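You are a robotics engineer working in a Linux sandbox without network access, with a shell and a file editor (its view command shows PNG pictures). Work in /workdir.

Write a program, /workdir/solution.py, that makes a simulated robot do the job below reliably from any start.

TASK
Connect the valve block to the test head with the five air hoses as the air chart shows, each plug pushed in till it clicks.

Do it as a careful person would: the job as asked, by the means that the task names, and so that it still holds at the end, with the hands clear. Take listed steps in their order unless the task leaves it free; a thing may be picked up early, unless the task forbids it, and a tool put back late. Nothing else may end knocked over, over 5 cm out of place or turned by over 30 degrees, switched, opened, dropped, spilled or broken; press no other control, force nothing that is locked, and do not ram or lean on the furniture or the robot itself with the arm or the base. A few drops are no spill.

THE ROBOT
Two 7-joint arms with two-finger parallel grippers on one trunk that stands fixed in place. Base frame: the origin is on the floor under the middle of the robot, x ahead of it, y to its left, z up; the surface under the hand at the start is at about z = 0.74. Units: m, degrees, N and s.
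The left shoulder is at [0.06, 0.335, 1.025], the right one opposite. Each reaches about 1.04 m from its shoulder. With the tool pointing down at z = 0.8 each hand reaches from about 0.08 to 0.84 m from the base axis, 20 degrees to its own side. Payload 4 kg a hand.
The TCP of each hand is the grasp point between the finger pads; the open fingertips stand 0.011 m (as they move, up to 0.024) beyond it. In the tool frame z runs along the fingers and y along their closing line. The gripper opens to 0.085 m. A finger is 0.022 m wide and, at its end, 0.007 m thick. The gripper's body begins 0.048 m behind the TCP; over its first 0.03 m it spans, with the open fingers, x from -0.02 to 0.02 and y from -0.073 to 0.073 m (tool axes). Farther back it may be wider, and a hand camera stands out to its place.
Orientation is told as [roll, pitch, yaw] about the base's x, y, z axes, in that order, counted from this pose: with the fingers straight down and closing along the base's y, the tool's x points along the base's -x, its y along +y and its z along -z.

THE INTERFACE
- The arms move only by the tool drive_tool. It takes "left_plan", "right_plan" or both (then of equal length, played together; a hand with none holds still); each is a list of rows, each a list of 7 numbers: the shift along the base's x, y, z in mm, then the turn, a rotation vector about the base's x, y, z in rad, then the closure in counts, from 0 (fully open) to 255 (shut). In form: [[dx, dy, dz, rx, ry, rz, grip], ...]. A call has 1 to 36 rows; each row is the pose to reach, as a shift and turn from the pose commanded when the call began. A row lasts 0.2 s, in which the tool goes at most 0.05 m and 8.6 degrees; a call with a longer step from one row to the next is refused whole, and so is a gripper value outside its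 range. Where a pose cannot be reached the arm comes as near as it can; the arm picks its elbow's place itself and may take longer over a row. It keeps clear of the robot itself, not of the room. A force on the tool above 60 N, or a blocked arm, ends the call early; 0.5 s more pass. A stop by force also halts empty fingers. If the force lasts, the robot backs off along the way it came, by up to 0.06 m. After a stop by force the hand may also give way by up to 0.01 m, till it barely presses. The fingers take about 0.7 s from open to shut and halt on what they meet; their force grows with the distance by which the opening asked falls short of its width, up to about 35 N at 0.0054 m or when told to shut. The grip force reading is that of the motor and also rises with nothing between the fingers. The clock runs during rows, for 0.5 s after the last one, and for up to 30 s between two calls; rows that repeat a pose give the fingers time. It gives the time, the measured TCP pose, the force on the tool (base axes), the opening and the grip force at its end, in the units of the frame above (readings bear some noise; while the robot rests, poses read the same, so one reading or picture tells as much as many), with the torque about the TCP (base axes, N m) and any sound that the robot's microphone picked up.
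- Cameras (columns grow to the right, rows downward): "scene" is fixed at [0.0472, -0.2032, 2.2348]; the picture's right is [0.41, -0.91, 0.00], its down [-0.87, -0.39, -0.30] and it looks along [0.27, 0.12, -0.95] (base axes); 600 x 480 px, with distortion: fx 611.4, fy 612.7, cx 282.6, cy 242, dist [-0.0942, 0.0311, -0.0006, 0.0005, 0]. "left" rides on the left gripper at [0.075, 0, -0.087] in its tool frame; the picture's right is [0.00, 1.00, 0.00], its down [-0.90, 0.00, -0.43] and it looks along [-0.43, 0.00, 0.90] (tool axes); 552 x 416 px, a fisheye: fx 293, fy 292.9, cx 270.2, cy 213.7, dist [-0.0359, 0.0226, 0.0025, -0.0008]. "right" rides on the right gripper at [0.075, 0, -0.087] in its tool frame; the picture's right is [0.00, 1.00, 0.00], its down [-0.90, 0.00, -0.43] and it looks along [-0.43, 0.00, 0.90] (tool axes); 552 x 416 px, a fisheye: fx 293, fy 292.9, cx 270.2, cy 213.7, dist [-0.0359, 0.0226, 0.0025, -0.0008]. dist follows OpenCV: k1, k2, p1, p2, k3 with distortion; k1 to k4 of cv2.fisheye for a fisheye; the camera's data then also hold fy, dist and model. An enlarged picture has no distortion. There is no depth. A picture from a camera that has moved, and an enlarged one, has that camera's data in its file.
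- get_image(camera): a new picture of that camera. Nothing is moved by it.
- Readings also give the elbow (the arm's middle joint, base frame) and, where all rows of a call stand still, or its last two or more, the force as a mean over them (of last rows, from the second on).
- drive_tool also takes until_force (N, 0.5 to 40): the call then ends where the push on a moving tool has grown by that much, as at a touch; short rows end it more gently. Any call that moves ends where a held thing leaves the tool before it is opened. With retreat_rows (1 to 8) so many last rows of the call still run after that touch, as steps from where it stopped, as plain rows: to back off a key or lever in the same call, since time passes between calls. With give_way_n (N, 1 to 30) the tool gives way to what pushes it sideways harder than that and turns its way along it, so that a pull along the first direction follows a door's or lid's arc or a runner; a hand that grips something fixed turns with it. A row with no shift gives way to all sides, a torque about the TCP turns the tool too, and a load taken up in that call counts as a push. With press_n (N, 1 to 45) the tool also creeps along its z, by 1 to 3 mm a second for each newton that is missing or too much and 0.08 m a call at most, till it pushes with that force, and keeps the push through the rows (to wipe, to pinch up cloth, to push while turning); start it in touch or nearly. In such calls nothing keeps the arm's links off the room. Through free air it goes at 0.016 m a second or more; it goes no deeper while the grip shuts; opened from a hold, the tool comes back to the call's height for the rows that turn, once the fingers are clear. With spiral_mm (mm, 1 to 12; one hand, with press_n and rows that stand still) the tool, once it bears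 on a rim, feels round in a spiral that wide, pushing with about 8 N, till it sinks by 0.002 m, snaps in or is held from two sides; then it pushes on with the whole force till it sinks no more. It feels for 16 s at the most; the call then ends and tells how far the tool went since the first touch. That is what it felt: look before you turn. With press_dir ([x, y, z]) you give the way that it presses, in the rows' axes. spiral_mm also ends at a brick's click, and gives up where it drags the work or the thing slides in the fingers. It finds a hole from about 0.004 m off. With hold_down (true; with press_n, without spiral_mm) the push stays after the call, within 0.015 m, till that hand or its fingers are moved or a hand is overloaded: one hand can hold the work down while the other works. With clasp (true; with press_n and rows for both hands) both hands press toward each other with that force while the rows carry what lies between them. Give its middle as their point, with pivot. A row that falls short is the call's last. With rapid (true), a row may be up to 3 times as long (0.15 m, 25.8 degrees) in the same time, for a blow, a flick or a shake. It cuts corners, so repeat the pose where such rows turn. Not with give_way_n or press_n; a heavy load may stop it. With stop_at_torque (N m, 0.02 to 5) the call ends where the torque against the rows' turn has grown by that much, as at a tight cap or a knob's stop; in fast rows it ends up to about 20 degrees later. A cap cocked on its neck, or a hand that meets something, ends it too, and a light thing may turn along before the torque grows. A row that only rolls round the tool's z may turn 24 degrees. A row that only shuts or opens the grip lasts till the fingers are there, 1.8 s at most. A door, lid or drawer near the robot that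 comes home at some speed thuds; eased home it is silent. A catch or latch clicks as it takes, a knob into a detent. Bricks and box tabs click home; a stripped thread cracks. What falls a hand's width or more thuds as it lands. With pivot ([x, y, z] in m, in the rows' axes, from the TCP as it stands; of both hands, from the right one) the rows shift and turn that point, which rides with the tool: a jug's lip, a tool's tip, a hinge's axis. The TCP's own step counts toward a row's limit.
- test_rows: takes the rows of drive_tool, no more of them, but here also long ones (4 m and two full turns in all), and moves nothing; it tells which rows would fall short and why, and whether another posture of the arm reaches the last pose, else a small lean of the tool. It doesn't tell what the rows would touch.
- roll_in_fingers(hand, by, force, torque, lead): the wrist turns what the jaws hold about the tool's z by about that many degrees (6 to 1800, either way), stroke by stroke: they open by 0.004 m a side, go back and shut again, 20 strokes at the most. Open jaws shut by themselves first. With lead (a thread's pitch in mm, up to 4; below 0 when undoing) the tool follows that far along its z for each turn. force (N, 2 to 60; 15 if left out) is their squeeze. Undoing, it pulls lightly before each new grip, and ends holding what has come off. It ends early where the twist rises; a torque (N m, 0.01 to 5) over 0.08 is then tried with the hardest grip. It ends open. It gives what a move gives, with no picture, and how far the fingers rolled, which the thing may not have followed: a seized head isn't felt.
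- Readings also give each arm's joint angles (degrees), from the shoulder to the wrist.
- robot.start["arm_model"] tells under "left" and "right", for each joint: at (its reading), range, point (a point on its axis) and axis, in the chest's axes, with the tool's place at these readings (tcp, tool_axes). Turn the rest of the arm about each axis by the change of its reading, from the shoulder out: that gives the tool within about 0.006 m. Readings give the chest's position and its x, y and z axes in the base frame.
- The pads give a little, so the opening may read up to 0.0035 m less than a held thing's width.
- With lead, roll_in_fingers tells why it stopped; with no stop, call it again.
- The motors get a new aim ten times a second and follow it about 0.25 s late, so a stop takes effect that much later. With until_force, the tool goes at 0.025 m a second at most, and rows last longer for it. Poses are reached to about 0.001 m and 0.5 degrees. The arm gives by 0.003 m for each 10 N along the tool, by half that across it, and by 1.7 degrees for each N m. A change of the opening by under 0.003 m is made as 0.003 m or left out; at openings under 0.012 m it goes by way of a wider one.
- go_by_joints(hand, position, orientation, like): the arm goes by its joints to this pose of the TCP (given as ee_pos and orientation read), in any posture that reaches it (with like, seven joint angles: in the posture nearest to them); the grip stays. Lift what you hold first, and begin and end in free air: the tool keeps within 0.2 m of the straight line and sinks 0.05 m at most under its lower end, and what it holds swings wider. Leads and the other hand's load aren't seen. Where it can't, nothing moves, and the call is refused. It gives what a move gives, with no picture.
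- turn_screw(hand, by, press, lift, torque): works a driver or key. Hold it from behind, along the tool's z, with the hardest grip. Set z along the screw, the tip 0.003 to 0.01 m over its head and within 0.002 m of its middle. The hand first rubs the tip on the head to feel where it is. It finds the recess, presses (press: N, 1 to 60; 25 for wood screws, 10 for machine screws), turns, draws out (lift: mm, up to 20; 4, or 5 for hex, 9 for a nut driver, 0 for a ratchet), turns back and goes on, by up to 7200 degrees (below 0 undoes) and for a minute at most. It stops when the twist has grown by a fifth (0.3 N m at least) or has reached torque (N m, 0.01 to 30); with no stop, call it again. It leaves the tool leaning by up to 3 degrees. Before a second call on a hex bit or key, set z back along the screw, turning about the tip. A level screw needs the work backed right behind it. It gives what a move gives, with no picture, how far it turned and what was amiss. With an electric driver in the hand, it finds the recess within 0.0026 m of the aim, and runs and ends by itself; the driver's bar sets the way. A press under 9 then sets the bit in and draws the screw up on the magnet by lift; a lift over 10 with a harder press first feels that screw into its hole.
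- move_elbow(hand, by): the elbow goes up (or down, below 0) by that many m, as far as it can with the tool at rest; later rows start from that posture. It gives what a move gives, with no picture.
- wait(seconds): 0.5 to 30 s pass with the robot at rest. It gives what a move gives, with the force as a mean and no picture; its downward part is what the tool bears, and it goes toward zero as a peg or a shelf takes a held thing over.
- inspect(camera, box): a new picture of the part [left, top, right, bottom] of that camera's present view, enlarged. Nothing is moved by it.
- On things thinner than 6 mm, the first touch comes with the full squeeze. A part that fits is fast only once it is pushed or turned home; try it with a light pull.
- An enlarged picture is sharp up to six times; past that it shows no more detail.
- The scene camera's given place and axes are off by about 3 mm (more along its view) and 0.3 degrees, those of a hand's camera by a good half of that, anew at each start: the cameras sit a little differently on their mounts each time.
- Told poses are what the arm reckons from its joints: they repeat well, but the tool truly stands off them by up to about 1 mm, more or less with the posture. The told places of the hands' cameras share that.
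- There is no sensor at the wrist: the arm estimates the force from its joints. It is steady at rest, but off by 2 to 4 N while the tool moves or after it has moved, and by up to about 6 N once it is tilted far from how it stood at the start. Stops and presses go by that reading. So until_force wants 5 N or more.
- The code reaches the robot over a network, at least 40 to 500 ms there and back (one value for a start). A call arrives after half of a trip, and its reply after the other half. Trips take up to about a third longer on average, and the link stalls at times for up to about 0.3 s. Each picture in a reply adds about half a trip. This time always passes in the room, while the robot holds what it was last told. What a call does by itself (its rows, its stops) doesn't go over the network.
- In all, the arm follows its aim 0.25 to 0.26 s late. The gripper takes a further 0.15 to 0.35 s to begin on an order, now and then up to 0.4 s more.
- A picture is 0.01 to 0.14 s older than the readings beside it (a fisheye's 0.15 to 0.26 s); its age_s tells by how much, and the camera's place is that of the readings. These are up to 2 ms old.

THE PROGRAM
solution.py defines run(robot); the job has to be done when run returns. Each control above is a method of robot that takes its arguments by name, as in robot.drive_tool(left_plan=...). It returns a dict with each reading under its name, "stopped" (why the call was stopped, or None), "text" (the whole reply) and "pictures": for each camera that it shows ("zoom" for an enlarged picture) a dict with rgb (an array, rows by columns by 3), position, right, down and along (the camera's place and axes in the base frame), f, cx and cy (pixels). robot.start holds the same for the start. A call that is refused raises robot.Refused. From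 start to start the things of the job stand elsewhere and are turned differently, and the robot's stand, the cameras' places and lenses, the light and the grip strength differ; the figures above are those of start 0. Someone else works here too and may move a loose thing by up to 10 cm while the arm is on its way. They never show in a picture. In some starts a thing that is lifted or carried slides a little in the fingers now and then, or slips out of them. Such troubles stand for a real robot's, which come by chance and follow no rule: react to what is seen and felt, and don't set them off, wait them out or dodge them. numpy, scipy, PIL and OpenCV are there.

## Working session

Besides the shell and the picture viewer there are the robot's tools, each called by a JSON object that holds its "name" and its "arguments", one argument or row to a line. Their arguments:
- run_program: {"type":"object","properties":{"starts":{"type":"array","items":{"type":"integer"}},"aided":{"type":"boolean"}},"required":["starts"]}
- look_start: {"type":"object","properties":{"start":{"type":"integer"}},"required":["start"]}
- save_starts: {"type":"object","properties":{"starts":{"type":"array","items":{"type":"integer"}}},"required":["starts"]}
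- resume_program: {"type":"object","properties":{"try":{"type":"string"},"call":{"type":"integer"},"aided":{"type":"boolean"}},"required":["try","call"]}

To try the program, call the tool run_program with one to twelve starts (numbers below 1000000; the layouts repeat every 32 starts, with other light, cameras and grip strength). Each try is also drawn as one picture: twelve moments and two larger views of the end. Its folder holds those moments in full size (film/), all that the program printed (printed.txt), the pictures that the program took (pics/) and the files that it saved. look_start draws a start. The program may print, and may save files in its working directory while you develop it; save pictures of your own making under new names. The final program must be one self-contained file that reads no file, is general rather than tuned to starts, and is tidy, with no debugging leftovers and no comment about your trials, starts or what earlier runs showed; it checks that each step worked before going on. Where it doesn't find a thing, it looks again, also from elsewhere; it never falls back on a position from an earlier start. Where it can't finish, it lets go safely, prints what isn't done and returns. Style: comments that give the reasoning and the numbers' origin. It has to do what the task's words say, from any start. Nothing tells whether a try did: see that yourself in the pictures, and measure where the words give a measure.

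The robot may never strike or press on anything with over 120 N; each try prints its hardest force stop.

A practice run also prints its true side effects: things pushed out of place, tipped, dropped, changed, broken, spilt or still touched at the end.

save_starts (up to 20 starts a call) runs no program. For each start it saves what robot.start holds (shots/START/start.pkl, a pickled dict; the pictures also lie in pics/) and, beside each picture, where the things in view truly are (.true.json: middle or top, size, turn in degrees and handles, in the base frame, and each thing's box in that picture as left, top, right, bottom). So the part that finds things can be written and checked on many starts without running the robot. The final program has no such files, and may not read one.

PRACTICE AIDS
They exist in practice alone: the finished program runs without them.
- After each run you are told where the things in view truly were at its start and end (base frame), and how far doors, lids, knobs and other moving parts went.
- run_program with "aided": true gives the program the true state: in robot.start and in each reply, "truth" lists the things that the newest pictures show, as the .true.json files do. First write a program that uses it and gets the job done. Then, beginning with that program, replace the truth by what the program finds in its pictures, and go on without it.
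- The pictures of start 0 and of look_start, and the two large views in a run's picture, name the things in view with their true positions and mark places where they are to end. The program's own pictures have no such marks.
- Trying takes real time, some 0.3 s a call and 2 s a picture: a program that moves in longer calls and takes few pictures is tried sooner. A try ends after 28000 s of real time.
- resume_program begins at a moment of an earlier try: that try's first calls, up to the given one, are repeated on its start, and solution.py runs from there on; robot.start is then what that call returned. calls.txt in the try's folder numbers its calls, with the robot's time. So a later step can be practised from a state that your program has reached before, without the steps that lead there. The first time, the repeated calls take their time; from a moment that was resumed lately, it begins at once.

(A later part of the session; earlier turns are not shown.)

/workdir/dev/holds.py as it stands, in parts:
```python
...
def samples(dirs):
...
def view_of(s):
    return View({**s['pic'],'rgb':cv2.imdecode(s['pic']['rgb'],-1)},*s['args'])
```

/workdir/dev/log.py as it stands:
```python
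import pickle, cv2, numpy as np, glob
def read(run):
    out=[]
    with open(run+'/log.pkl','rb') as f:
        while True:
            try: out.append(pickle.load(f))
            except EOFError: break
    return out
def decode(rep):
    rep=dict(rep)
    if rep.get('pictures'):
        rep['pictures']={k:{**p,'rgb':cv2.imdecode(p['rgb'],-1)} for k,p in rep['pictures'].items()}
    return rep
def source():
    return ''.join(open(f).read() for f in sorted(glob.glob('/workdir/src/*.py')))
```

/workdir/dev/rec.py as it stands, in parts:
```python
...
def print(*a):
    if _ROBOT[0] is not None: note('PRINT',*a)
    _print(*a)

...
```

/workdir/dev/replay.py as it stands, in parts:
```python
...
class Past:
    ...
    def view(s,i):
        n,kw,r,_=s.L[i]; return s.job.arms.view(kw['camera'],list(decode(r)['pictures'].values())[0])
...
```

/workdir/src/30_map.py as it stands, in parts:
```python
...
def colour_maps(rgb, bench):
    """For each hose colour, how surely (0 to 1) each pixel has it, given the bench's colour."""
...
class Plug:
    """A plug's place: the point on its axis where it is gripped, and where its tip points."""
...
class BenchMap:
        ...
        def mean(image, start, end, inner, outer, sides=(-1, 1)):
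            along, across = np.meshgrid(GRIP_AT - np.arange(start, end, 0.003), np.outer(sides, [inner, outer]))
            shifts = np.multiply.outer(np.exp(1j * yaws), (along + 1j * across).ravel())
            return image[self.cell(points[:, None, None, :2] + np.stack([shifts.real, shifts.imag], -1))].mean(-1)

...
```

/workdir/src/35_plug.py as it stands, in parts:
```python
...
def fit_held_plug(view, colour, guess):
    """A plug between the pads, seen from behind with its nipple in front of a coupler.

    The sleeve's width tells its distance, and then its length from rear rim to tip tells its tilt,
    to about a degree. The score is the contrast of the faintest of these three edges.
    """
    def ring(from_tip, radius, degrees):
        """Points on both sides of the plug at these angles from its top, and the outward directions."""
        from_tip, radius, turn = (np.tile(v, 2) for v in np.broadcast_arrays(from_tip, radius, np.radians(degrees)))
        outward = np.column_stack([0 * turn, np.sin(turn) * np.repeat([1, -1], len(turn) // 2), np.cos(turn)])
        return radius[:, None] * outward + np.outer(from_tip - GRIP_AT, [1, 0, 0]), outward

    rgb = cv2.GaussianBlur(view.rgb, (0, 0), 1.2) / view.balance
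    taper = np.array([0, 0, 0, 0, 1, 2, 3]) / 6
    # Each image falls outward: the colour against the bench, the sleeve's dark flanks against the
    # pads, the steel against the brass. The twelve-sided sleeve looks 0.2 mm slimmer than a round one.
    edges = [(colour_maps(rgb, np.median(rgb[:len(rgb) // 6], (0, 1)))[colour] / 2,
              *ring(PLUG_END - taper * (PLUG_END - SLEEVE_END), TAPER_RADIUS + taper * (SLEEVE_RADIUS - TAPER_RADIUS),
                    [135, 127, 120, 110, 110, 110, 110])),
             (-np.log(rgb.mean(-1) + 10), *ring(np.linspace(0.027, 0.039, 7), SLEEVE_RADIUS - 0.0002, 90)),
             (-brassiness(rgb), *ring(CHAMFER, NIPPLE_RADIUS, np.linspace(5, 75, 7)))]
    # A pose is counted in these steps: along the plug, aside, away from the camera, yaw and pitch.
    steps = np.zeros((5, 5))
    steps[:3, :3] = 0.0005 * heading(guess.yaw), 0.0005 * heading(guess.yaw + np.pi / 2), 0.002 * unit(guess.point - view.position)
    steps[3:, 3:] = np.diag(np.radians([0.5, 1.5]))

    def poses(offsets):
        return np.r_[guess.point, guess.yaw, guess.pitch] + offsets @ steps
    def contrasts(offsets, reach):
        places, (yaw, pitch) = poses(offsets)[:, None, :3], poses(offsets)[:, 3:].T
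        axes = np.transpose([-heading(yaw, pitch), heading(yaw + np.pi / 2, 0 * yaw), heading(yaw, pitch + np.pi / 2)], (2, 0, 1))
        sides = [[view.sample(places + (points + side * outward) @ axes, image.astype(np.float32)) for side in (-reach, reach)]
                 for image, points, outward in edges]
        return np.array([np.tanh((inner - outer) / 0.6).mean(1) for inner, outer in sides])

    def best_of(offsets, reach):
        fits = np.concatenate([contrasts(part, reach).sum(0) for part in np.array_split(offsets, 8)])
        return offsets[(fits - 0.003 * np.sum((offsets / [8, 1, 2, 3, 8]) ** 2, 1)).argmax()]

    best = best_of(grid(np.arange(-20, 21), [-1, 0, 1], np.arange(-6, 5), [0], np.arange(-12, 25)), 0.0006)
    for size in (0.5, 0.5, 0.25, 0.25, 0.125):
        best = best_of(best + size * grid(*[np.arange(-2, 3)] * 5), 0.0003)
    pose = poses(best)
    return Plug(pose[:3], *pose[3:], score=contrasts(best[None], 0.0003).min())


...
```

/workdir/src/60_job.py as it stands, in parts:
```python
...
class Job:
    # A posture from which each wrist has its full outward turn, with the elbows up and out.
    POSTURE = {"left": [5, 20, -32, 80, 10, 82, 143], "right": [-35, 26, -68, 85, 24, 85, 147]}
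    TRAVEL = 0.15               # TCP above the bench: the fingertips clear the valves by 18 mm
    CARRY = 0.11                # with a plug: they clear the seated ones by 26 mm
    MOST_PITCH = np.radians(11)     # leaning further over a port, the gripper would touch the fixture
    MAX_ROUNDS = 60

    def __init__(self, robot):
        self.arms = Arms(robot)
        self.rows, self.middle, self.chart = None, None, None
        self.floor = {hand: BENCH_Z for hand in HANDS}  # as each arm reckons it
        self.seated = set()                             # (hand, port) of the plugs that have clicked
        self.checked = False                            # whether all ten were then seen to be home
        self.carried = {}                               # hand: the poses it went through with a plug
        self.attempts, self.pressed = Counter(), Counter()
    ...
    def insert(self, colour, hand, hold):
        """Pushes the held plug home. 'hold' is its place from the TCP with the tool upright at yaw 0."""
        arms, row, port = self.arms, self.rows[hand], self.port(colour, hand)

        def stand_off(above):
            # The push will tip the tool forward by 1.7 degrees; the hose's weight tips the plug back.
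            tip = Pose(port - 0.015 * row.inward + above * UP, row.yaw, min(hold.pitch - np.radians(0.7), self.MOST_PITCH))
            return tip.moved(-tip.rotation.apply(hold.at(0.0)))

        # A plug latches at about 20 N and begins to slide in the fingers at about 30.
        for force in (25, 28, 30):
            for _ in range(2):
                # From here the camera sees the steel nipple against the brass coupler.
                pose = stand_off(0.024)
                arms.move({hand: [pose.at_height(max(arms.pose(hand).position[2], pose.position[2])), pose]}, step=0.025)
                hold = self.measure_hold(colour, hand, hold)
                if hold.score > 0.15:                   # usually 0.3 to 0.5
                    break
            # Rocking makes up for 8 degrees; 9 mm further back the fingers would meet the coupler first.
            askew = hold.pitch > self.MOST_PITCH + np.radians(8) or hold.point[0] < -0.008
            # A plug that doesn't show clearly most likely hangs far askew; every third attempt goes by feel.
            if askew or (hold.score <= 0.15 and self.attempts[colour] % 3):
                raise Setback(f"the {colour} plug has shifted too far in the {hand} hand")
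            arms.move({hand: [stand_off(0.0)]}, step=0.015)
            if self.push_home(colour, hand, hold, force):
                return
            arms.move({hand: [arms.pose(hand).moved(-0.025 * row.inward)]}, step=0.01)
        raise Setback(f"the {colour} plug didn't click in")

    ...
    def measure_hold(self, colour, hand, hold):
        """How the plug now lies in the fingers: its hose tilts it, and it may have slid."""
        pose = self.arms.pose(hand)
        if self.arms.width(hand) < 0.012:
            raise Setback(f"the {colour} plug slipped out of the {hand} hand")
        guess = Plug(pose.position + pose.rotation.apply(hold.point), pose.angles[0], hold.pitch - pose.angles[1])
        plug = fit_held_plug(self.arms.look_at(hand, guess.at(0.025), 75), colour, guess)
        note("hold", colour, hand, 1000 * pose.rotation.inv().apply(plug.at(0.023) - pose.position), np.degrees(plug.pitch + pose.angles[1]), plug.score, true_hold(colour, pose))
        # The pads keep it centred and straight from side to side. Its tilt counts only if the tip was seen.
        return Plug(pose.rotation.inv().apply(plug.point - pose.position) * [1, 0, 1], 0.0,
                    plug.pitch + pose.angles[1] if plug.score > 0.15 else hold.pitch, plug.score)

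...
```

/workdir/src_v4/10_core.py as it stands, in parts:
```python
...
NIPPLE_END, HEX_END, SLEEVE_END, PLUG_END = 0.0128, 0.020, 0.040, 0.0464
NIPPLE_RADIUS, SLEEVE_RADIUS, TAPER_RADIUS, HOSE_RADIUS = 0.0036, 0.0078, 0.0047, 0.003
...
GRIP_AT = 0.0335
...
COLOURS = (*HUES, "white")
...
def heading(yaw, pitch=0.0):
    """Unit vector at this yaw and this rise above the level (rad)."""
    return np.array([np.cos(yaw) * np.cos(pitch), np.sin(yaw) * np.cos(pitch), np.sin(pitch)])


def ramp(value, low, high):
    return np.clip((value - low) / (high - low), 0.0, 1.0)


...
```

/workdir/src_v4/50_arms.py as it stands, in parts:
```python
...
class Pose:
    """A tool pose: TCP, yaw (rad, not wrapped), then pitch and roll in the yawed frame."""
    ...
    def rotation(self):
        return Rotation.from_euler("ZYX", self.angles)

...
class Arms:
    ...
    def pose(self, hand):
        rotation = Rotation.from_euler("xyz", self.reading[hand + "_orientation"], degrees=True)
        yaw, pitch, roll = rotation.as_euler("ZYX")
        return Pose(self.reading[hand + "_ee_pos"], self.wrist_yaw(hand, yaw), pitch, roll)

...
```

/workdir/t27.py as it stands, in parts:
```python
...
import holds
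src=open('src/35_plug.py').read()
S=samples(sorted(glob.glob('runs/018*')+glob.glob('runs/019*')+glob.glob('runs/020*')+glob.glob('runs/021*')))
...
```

```bash
cd /workdir && python - <<'EOF'
s=open('src/35_plug.py').read()
s=s.replace("""    rgb = cv2.GaussianBlur(view.rgb, (0, 0), 1.2) / view.balance
    taper = np.array([0, 0, 0, 0, 1, 2, 3]) / 6
""","""    rgb = cv2.GaussianBlur(view.rgb, (0, 0), 1.2) / view.balance
    bench = np.median(rgb[:len(rgb) // 6], (0, 1))
    # In the pads' shade a white sleeve is hardly brighter than the bench.
    sleeve = 0.75 * ramp((rgb / bench).min(-1), 0.9, 1.4) if colour == "white" else colour_maps(rgb, bench)[colour] / 2
    taper = np.array([0, 0, 0, 0, 1, 2, 3]) / 6
""")
s=s.replace("""    edges = [(colour_maps(rgb, np.median(rgb[:len(rgb) // 6], (0, 1)))[colour] / 2,
              *ring(PLUG_END - taper * (PLUG_END - SLEEVE_END), TAPER_RADIUS + taper * (SLEEVE_RADIUS - TAPER_RADIUS),
                    [135, 127, 120, 110, 110, 110, 110])),
""","""    edges = [(sleeve, *ring(PLUG_END - taper * (PLUG_END - SLEEVE_END), TAPER_RADIUS + taper * (SLEEVE_RADIUS - TAPER_RADIUS),
                            [135, 127, 120, 110, 110, 110, 110])),
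""")
s=s.replace("score=contrasts(best[None], 0.0003).min())","score=contrasts(best[None], 0.0003)[1:].min())")
s=s.replace("to about a degree. The score is the contrast of the faintest of these three edges.","to about a degree. The score is the contrast at its flanks or at its tip, whichever is fainter.")
open('src/35_plug.py','w').write(s)
EOF
cat > t19.py <<'EOF'
import sys,time; sys.path.insert(0,'dev')
from holds import *
S=samples(sorted(glob.glob('runs/018*')+glob.glob('runs/019*')+glob.glob('runs/020*')+glob.glob('runs/021*')))
E=[]
for s in S:
    v=view_of(s); pose=Pose(s['pos'],*s['ang']); hold=Plug([0,0,-0.0178],0)
    guess=Plug(pose.position + pose.rotation.apply(hold.point), pose.angles[0], hold.pitch - pose.angles[1])
    t=time.time(); f=fit_held_plug(v,s['colour'],guess); t=time.time()-t
    pt=pose.rotation.inv().apply(f.point-pose.position); pitch=f.pitch+pose.angles[1]
    tip=pt+GRIP_AT*heading(0,pitch)-(s['point']+GRIP_AT*heading(0,s['pitch']))
    e=np.r_[1000*(pt-s['point']),np.degrees(pitch-s['pitch']),1000*tip[2],f.score]; E.append(e)
    if abs(e[3])>2 or f.score<0.28: print(s['d'][5:],s['i'],s['colour'],s['hand'],'true',(1000*s['point']).round(1),'%.0f'%np.degrees(s['pitch']),'err',e.round(2),'%.2f'%t)
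E=np.array(E); ok=abs(E[:,3])<20; print(len(E),'mean',E[ok].mean(0),'sd',E[ok].std(0),'max',abs(E[ok]).max(0),t)
for c in COLOURS: k=np.array([s['colour']==c for s in S])&ok; print(c,E[k].mean(0).round(1),E[k].std(0).round(1))
EOF
python t19.py
```

```text
019_start17 77 red right true [ -2.4  -0.1 -18.9] 0 err [ 0.    0.26  0.68 -2.09 -0.54  0.54] 0.42
019_start17 135 yellow left true [  1.6  -0.3 -21.2] 11 err [-1.07  0.5   0.99 -2.2  -0.28  0.38] 0.46
019_start17 159 green left true [  3.6  -0.3 -19.5] 11 err [ 0.01  0.24  0.68 -2.3  -0.65  0.35] 0.43
019_start18 184 white right true [ -0.4  -0.1 -22.5] 21 err [-0.48  0.27  2.91 -3.68  0.89  0.38] 0.48
020_start13 132 blue left true [  1.2  -0.6 -23.7] 30 err [-1.14  0.7   3.32 -8.07 -0.91  0.37] 0.42
021_start35 235 white left true [  7.5   0.  -19.5] 55 err [  1.01  -0.04  -0.74 -47.95 -24.14   0.13] 0.39
021_start35 247 white left true [  6.1   0.3 -20.3] 62 err [  0.83  -0.59   1.05 -52.79 -23.29   0.14] 0.44
021_start35 259 white left true [  5.5  -0.1 -19.4] 61 err [  1.21   0.13   0.35 -52.68 -24.01   0.12] 0.49
021_start35 287 white left true [ -0.3  -0.3 -15.7] 17 err [ 0.14  0.33 -0.04 -1.18 -0.7   0.23] 0.46
183 mean [ 0.662  0.164 -0.826 -0.021 -0.834  0.41 ] sd [0.675 0.509 1.017 1.016 0.666 0.045] max [2.484 1.504 3.322 8.075 2.331 0.586] 0.5018143653869629
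red [ 0.8  0.2 -0.9  0.  -0.9  0.4] [0.6 0.5 0.9 0.8 0.6 0. ]
yellow [ 0.6  0.2 -0.8  0.1 -0.8  0.4] [0.6 0.6 0.8 0.7 0.6 0. ]
green [ 0.8  0.2 -0.9 -0.  -0.9  0.4] [0.6 0.5 0.8 0.7 0.7 0. ]
blue [ 0.6  0.1 -0.7 -0.3 -0.9  0.4] [0.8 0.5 1.2 1.5 0.7 0. ]
white [ 0.5  0.1 -0.8  0.2 -0.7  0.4] [0.7 0.5 1.2 1.1 0.8 0.1]
```

```bash
cd /workdir && python - <<'EOF'
s=open('src/60_job.py').read()
s=s.replace("""    MAX_ROUNDS = 60
""","""    CLEAR = 0.2                 # a held plug's fit scores 0.3 to 0.5 where its tip shows, else below 0.15
    MAX_ROUNDS = 60
""")
s=s.replace("if hold.score > 0.15:                   # usually 0.3 to 0.5","if hold.score > self.CLEAR:")
s=s.replace("(hold.score <= 0.15 and","(hold.score <= self.CLEAR and")
s=s.replace("if plug.score > 0.15 else hold.pitch","if plug.score > self.CLEAR else hold.pitch")
open('src/60_job.py','w').write(s)
EOF
grep -n "CLEAR" src/60_job.py; ./build.sh; rm -rf src_v5; cp -r src src_v5; cat dev/brief.py
```

```text
11:    CLEAR = 0.2                 # a held plug's fit scores 0.3 to 0.5 where its tip shows, else below 0.15
335:                if hold.score > self.CLEAR:
340:            if askew or (hold.score <= self.CLEAR and self.attempts[colour] % 3):
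385:                    plug.pitch + pose.angles[1] if plug.score > self.CLEAR else hold.pitch, plug.score)
import sys,re
for d in sys.argv[1:]:
    T=open(d+'/notes.txt').read().splitlines()
    n=lambda k:sum(k in l for l in T)
    print('==',d,'rounds',n(' round '),'holds',n(' hold '),'presses',n(' press '))
    for k,l in enumerate(T):
        w=l.split()
        if w[1]=='PRINT' and 'cpu' not in l and 'All five' not in l or w[1] in('unwind','FAULT','fault'): print('  ',l[:150])
        if w[1]=='press' and '] 0 ' in l: print('  ',l[:150])
        if w[1]=='hold':
            m=re.search(r'\] (\S+) (\S+) \[.*tilt (\S+)',l)
            if m and (abs(float(m[1])-float(m[3]))>2.5 or float(m[2])<0.2 or abs(float(m[3]))>6): print('  ',l[:150])
```

{"name": "run_program", "arguments": {
  "starts": [33,35,36,37,40,34],
  "aided": true
}}

```text
start 33: the program ran to its end; ended at 325 s after 168 calls; force stops 0; side effects: none; picture: runs/028_start33/film.png
truly, at the start (base frame, m): blue air hose middle [0.311, 0.066, 0.744]; blue hose plug middle [0.297, 0.35, 0.748], turned -177.0 degrees; blue hose plug middle [0.326, -0.219, 0.748], turned 3.0 degrees; red air hose middle [0.36, -0.03, 0.744]; red hose plug middle [0.348, 0.254, 0.748], turned -178.0 degrees; red hose plug middle [0.372, -0.315, 0.748], turned 2.0 degrees; green air hose middle [0.448, 0.083, 0.744]; green hose plug middle [0.485, 0.366, 0.748], turned 173.0 degrees; green hose plug middle [0.411, -0.199, 0.748], turned -7.0 degrees; yellow air hose middle [0.531, 0.07, 0.746]; yellow hose plug middle [0.53, 0.351, 0.748], turned 168.0 degrees; yellow hose plug middle [0.563, -0.213, 0.748], turned 3.0 degrees; white air hose middle [0.525, 0.078, 0.744]; white hose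 plug middle [0.598, 0.351, 0.748], turned 170.0 degrees; white hose plug middle [0.486, -0.2, 0.748], turned 5.0 degrees
truly, at the end (base frame, m): blue air hose middle [0.428, 0.04, 0.769]; blue hose plug middle [0.57, 0.13, 0.792], turned 90.0 degrees; blue hose plug middle [0.57, -0.058, 0.792], turned 90.0 degrees; red air hose middle [0.439, 0.054, 0.769]; red hose plug middle [0.57, 0.202, 0.792], turned 90.0 degrees; red hose plug middle [0.57, -0.094, 0.792], turned 90.0 degrees; green air hose middle [0.429, -0.035, 0.766]; green hose plug middle [0.57, 0.058, 0.792], turned 90.0 degrees; green hose plug middle [0.57, -0.13, 0.792], turned 90.0 degrees; yellow air hose middle [0.447, -0.001, 0.765]; yellow hose plug middle [0.57, 0.166, 0.792], turned 90.0 degrees; yellow hose plug middle [0.57, -0.166, 0.792], turned 90.0 degrees; white air hose middle [0.44, -0.052, 0.765]; white hose plug middle [0.57, 0.094, 0.792], turned 90.0 degrees; white hose plug middle [0.57, -0.202, 0.792], turned 90.0 degrees; air chart middle [0.778, 0.34, 0.873], turned -82.0 degrees
All five hoses are connected as the chart shows.
cpu 22.9

start 35: the program ran to its end; ended at 784 s after 417 calls; force stops 0; side effects: ah blue a on the floor; ah blue b on the floor; picture: runs/028_start35/film.png
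truly, at the start (base frame, m): blue air hose middle [0.283, -0.124, 0.744]; blue hose plug middle [0.295, 0.16, 0.748], turned 177.0 degrees; blue hose plug middle [0.27, -0.409, 0.748], turned -3.0 degrees; red air hose middle [0.318, 0.018, 0.744]; red hose plug middle [0.306, 0.303, 0.748], turned -178.0 degrees; red hose plug middle [0.329, -0.267, 0.748], turned 2.0 degrees; green air hose middle [0.466, 0.009, 0.746]; green hose plug middle [0.463, 0.294, 0.748], turned 176.0 degrees; green hose plug middle [0.476, -0.275, 0.748], turned 2.0 degrees; yellow air hose middle [0.41, 0.051, 0.744]; yellow hose plug middle [0.429, 0.336, 0.748], turned 176.0 degrees; yellow hose plug middle [0.391, -0.233, 0.748], turned -4.0 degrees; white air hose middle [0.466, -0.124, 0.744]; white hose plug middle [0.494, 0.159, 0.748], turned 174.0 degrees; white hose plug middle [0.442, -0.408, 0.748], turned -3.0 degrees
truly, at the end (base frame, m): blue air hose middle [0.246, -0.47, 0.004]; blue hose plug middle [0.123, -0.227, 0.008], turned -136.0 degrees; red air hose middle [0.395, -0.02, 0.769]; red hose plug middle [0.52, 0.152, 0.792], turned 90.0 degrees; red hose plug middle [0.52, -0.144, 0.792], turned 90.0 degrees; green air hose middle [0.406, -0.059, 0.768]; green hose plug middle [0.52, 0.009, 0.792], turned 89.0 degrees; green hose plug middle [0.52, -0.18, 0.792], turned 90.0 degrees; yellow air hose middle [0.397, -0.057, 0.765]; yellow hose plug middle [0.52, 0.116, 0.792], turned 90.0 degrees; yellow hose plug middle [0.52, -0.216, 0.792], turned 90.0 degrees; white air hose middle [0.411, -0.075, 0.765]; white hose plug middle [0.52, 0.045, 0.792], turned 88.0 degrees; white hose plug middle [0.52, -0.252, 0.792], turned 90.0 degrees; air chart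 middle [0.738, 0.245, 0.873], turned -71.0 degrees
Trying again: stopped in row 2 (right hand): the held thing left the tool; the commanded pose is now the measured one
Trying again: no blue hose is to be seen
Trying again: no blue hose is to be seen
Trying again: no blue hose is to be seen
Trying again: no blue hose is to be seen
Trying again: no blue hose is to be seen
Trying again: no blue hose is to be seen
Trying again: no blue hose is to be seen
Trying again: no blue hose is to be seen
Trying again: no blue hose is to be seen
Trying again: no blue hose is to be seen
Trying again: no blue hose is to be seen
Trying again: no blue hose is to be seen
Trying again: no blue hose is to be seen
Trying again: no blue hose is to be seen
Trying again: no blue hose is to be seen
Trying again: no blue hose is to be seen
Trying again: no blue hose is to be seen
Trying again: no blue hose is to be seen
Trying again: no blue hose is to be seen
Trying again: no blue hose is to be seen
Trying again: no blue hose is to be seen
Trying again: no blue hose is to be seen
Trying again: no blue hose is to be seen
Trying again: no blue hose is to be seen
Trying again: no blue hose is to be seen
Trying again: no blue hose is to be seen
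Trying again: no blue hose is to be seen
Not done: the blue hose's left plug, the blue hose's right plug
cpu 90.1

start 36: the program ran to its end; ended at 367 s after 183 calls; force stops 0; side effects: none; picture: runs/028_start36/film.png
truly, at the start (base frame, m): blue air hose middle [0.372, 0.007, 0.744]; blue hose plug middle [0.375, 0.291, 0.748], turned -179.0 degrees; blue hose plug middle [0.329, -0.272, 0.748], turned -20.0 degrees; red air hose middle [0.396, -0.111, 0.744]; red hose plug middle [0.403, 0.174, 0.748], turned 178.0 degrees; red hose plug middle [0.388, -0.396, 0.748], turned -2.0 degrees; green air hose middle [0.559, -0.012, 0.744]; green hose plug middle [0.546, 0.272, 0.748], turned -177.0 degrees; green hose plug middle [0.572, -0.297, 0.748], turned 3.0 degrees; yellow air hose middle [0.621, -0.151, 0.744]; yellow hose plug middle [0.608, 0.134, 0.748], turned -177.0 degrees; yellow hose plug middle [0.634, -0.435, 0.748], turned 3.0 degrees; white air hose middle [0.455, 0.019, 0.744]; white hose plug middle [0.473, 0.304, 0.748], turned 176.0 degrees; white hose plug middle [0.437, -0.265, 0.748], turned -4.0 degrees
truly, at the end (base frame, m): blue air hose middle [0.479, -0.063, 0.766]; blue hose plug middle [0.62, 0.03, 0.792], turned 90.0 degrees; blue hose plug middle [0.62, -0.158, 0.792], turned 90.0 degrees; red air hose middle [0.489, -0.047, 0.771]; red hose plug middle [0.62, 0.102, 0.792], turned 90.0 degrees; red hose plug middle [0.62, -0.194, 0.792], turned 90.0 degrees; green air hose middle [0.481, -0.127, 0.766]; green hose plug middle [0.62, -0.042, 0.792], turned 90.0 degrees; green hose plug middle [0.62, -0.23, 0.792], turned 90.0 degrees; yellow air hose middle [0.497, -0.099, 0.765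]; yellow hose plug middle [0.62, 0.066, 0.792], turned 90.0 degrees; yellow hose plug middle [0.62, -0.266, 0.792], turned 90.0 degrees; white air hose middle [0.489, -0.151, 0.773]; white hose plug middle [0.62, -0.006, 0.792], turned 90.0 degrees; white hose plug middle [0.62, -0.302, 0.792], turned 90.0 degrees; air chart middle [0.823, 0.208, 0.873], turned -72.0 degrees
Trying again: the right fingers shut on 18.4 mm
All five hoses are connected as the chart shows.
cpu 23.5

start 37: the program ran to its end; ended at 365 s after 179 calls; force stops 0; side effects: none; picture: runs/028_start37/film.png
truly, at the start (base frame, m): blue air hose middle [0.275, 0.024, 0.744]; blue hose plug middle [0.298, 0.308, 0.748], turned 175.0 degrees; blue hose plug middle [0.251, -0.26, 0.748], turned -5.0 degrees; red air hose middle [0.345, -0.128, 0.744]; red hose plug middle [0.3, 0.154, 0.748], turned -171.0 degrees; red hose plug middle [0.39, -0.409, 0.748], turned 9.0 degrees; green air hose middle [0.429, 0.02, 0.745]; green hose plug middle [0.378, 0.3, 0.748], turned -171.0 degrees; green hose plug middle [0.474, -0.261, 0.748], turned 5.0 degrees; yellow air hose middle [0.445, 0.006, 0.746]; yellow hose plug middle [0.475, 0.288, 0.748], turned 180.0 degrees; yellow hose plug middle [0.387, -0.273, 0.748], turned -13.0 degrees; white air hose middle [0.435, -0.103, 0.745]; white hose plug middle [0.386, 0.17, 0.749], turned -154.0 degrees; white hose plug middle [0.426, -0.385, 0.748], turned 1.0 degrees; air chart middle [0.698, 0.331, 0.873], turned -76.0 degrees
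truly, at the end (base frame, m): blue air hose middle [0.378, -0.011, 0.768]; blue hose plug middle [0.52, 0.08, 0.792], turned 90.0 degrees; blue hose plug middle [0.52, -0.108, 0.792], turned 90.0 degrees; red air hose middle [0.388, 0.006, 0.774]; red hose plug middle [0.52, 0.152, 0.792], turned 90.0 degrees; red hose plug middle [0.52, -0.144, 0.792], turned 90.0 degrees; green air hose middle [0.383, -0.068, 0.768]; green hose plug middle [0.52, 0.008, 0.792], turned 90.0 degrees; green hose plug middle [0.52, -0.18, 0.792], turned 90.0 degrees; yellow air hose middle [0.395, -0.044, 0.768]; yellow hose plug middle [0.52, 0.116, 0.792], turned 90.0 degrees; yellow hose plug middle [0.52, -0.216, 0.792], turned 89.0 degrees; white air hose middle [0.394, -0.089, 0.767]; white hose plug middle [0.52, 0.044, 0.792], turned 90.0 degrees; white hose plug middle [0.52, -0.252, 0.792], turned 90.0 degrees; air chart middle [0.698, 0.331, 0.873], turned -76.0 degrees
All five hoses are connected as the chart shows.
cpu 28.1

start 40: the program ran to its end; ended at 405 s after 200 calls; force stops 0; side effects: none; picture: runs/028_start40/film.png
truly, at the start (base frame, m): blue air hose middle [0.348, -0.012, 0.745]; blue hose plug middle [0.372, 0.272, 0.748], turned 175.0 degrees; blue hose plug middle [0.315, -0.295, 0.748], turned -7.0 degrees; red air hose middle [0.335, -0.088, 0.744]; red hose plug middle [0.317, 0.196, 0.748], turned -178.0 degrees; red hose plug middle [0.351, -0.372, 0.748], turned -2.0 degrees; green air hose middle [0.48, -0.032, 0.744]; green hose plug middle [0.535, 0.248, 0.748], turned 169.0 degrees; green hose plug middle [0.425, -0.312, 0.748], turned -11.0 degrees; yellow air hose middle [0.559, -0.03, 0.744];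 yellow hose plug middle [0.59, 0.253, 0.748], turned 174.0 degrees; yellow hose plug middle [0.527, -0.314, 0.748], turned -6.0 degrees; white air hose middle [0.485, -0.15, 0.744]; white hose plug middle [0.548, 0.128, 0.748], turned 167.0 degrees; white hose plug middle [0.421, -0.427, 0.748], turned -13.0 degrees
truly, at the end (base frame, m): blue air hose middle [0.434, -0.091, 0.764]; blue hose plug middle [0.57, 0.03, 0.792], turned 90.0 degrees; blue hose plug middle [0.57, -0.158, 0.792], turned 90.0 degrees; red air hose middle [0.447, -0.073, 0.77]; red hose plug middle [0.57, 0.102, 0.792], turned 90.0 degrees; red hose plug middle [0.57, -0.194, 0.792], turned 90.0 degrees; green air hose middle [0.43, -0.132, 0.768]; green hose plug middle [0.57, -0.042, 0.792], turned 89.0 degrees; green hose plug middle [0.57, -0.23, 0.792], turned 90.0 degrees; yellow air hose middle [0.448, -0.1, 0.765]; yellow hose plug middle [0.57, 0.066, 0.792], turned 90.0 degrees; yellow hose plug middle [0.57, -0.266, 0.792], turned 90.0 degrees; white air hose middle [0.445, -0.133, 0.766]; white hose plug middle [0.57, -0.006, 0.792], turned 90.0 degrees; white hose plug middle [0.57, -0.302, 0.792], turned 89.0 degrees
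Trying again: stopped in row 2 (left hand): the held thing left the tool; the commanded pose is now the measured one
Trying again: stopped in row 3 (right hand): the held thing left the tool; the commanded pose is now the measured one
All five hoses are connected as the chart shows.
cpu 29.5

start 34: the program ran to its end; ended at 346 s after 173 calls; force stops 0; side effects: none; picture: runs/028_start34/film.png
truly, at the start (base frame, m): blue air hose middle [0.365, -0.106, 0.744]; blue hose plug middle [0.365, 0.179, 0.748], turned 180.0 degrees; blue hose plug middle [0.364, -0.391, 0.748], turned 0.0 degrees; red air hose middle [0.515, -0.025, 0.744]; red hose plug middle [0.516, 0.26, 0.748], turned -177.0 degrees; red hose plug middle [0.516, -0.31, 0.748], turned 0.0 degrees; green air hose middle [0.455, -0.172, 0.744]; green hose plug middle [0.458, 0.113, 0.748], turned 179.0 degrees; green hose plug middle [0.453, -0.457, 0.748], turned -1.0 degrees; yellow air hose middle [0.55, -0.104, 0.745]; yellow hose plug middle [0.484, 0.172, 0.748], turned -158.0 degrees; yellow hose plug middle [0.596, -0.385, 0.748], turned 9.0 degrees; white air hose middle [0.606, -0.171, 0.744]; white hose plug middle [0.576, 0.112, 0.748], turned -174.0 degrees; white hose plug middle [0.636, -0.455, 0.748], turned 6.0 degrees
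truly, at the end (base frame, m): blue air hose middle [0.478, -0.062, 0.769]; blue hose plug middle [0.62, 0.03, 0.792], turned 90.0 degrees; blue hose plug middle [0.62, -0.158, 0.792], turned 90.0 degrees; red air hose middle [0.498, -0.074, 0.771]; red hose plug middle [0.62, 0.102, 0.792], turned 91.0 degrees; red hose plug middle [0.62, -0.194, 0.792], turned 90.0 degrees; green air hose middle [0.479, -0.137, 0.765]; green hose plug middle [0.62, -0.042, 0.792], turned 90.0 degrees; green hose plug middle [0.62, -0.23, 0.792], turned 90.0 degrees; yellow air hose middle [0.497, -0.102, 0.764]; yellow hose plug middle [0.62, 0.066, 0.791], turned 90.0 degrees; yellow hose plug middle [0.62, -0.266, 0.792], turned 90.0 degrees; white air hose middle [0.494, -0.137, 0.766]; white hose plug middle [0.62, -0.006, 0.792], turned 90.0 degrees; white hose plug middle [0.62, -0.302, 0.792], turned 90.0 degrees; air chart middle [0.844, 0.229, 0.873], turned -85.0 degrees
All five hoses are connected as the chart shows.
cpu 21.9
```

```bash
cd /workdir && grep -v "no blue" runs/028_start35/notes.txt | cut -c1-220 | head -30; ls runs/028_start35; cat dev/show.py
```

```text
[17] round green [] 1.7 shift white right g1.41 at [ 0.446 -0.326] yaw -95 by [-0.017  0.098] turn 0 o17 lift 25 cost 0.00
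[28] round green [] 0.0171 None
[30] lying green left [ 1.   2.9 -0.3] 0.945 None
[31] lying green right [ 0.1 -1.6 -0.5] 0.935 None
[38] hold green left [ 11.1   0.3 -18.5] 0.188 0.42763346 [ 10.1   0.5 -17.6] tilt -1 yaw 90.0
[40] press green left [14.2  0.5 -1. ] [-0.3  0.8 -0.1] 1 d from two [ 10.   -0.  -17.8] tilt -0 yaw 90.0
[45] hold green right [ 11.5   0.5 -17.6] 0.562 0.3837099 [ 10.1  -0.4 -16.1] tilt 1 yaw 90.0
[47] press green right [14.4 -0.6 -0.7] [ 0.2  0.8 -0.1] 1 d from two [ 10.3  -0.3 -16.4] tilt 1 yaw 90.0
[52] round yellow [] 0.0166 None
[54] lying yellow left [ 0.7  1.4 -0.2] 0.957 None
[55] lying yellow right [ 0.6 -1.3 -0.3] 0.945 None
[62] hold yellow left [ 11.3   0.4 -17.6] 0.938 0.41865185 [  9.8   0.3 -16.2] tilt 0 yaw 91.0
[64] press yellow left [14.4  0.4 -0.8] [-0.5  1.5 -0.1] 1 d from two [ 10.3   0.  -17.1] tilt 1 yaw 90.0
[69] hold yellow right [ 12.3   0.6 -18.7] 1.12 0.42192727 [ 11.2  -0.3 -17. ] tilt 0 yaw 90.0
[71] press yellow right [14.7 -0.7 -1.1] [ 0.3  1.3 -0.1] 1 d from two [ 10.9  -0.2 -17.1] tilt 0 yaw 90.0
[76] round white [] 0 None
[78] lying white left [-0.3  1.   0.2] 0.986 None
[79] lying white right [1.4 0.9 0.3] 1 None
[84] PRINT Trying again: stopped in row 2 (right hand): the held thing left the tool; the commanded pose is now the measured one
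[92] round red [] 0 None
[94] lying red left [ 1.2  1.8 -0.3] 0.913 None
[95] lying red right [ 1.9 -0.5 -0. ] 0.957 None
[102] hold red left [ 11.   -0.1 -18. ] 3.19 0.42776293 [  9.4   0.4 -16.5] tilt 3 yaw 90.0
[104] press red left [14.1  0.5 -1.3] [-0.3  3.9  0. ] 1 d from two [ 10.3   0.  -17. ] tilt 3 yaw 90.0
[109] hold red right [ 11.6   0.5 -18.1] 0.75 0.3828059 [ 10.5  -0.6 -16. ] tilt -1 yaw 90.0
[111] press red right [14.5 -0.6 -0.8] [ 0.1  1.1 -0.1] 1 d from two [ 10.2  -0.4 -16.7] tilt 0 yaw 90.0
[120] unwind left [-74.8, 31.1, -110.1, 110.4, 29.3, 81.9, 137.1]
[125] round white [] 0 None
[127] lying white left [-0.1 -0.9  0.2] 0.957 None
[128] lying white right [ 0.9 -0.9  0.2] 0.971 None
calls.txt
chains_017.pkl
chains_028.pkl
chains_052.pkl
chains_076.pkl
chains_092.pkl
chains_125.pkl
film
film.png
log.pkl
map_017.png
map_028.png
map_052.png
map_076.png
map_092.png
map_125.png
notes.txt
pics
printed.txt
solution.py
import sys; sys.path.insert(0,'/workdir/dev')
from log import *
L=read(sys.argv[1]); a=int(sys.argv[2]) if len(sys.argv)>2 else 0; b=int(sys.argv[3]) if len(sys.argv)>3 else len(L)
J='-j' in sys.argv
for i,(n,kw,r,tag) in list(enumerate(L))[a:b]:
    if n in('get_image','inspect'): print(i,n,kw,tag); continue
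    k={x:(len(v) if 'plan' in x else v) for x,v in kw.items()}
    print(i,n,k,tag,r.get('time'),'STOP' if r.get('stopped') else '',r.get('stopped') or '',r.get('heard',''),r.get('refused',''),{x:v for x,v in r.items() if not x.startswith(('left_','right_','chest','time','text','pictures','stopped','truth','heard','arm_model','refused'))} or '')
    for h in ('left','right'):
        if h+'_ee_pos' in r and (n=='start' or h+'_plan' in kw or kw.get('hand')==h): print('     ',h[0],r[h+'_ee_pos'],r[h+'_orientation'],'F',r[h+'_force'],'w',r[h+'_width'],r[h+'_joint angles'] if J else '')
```

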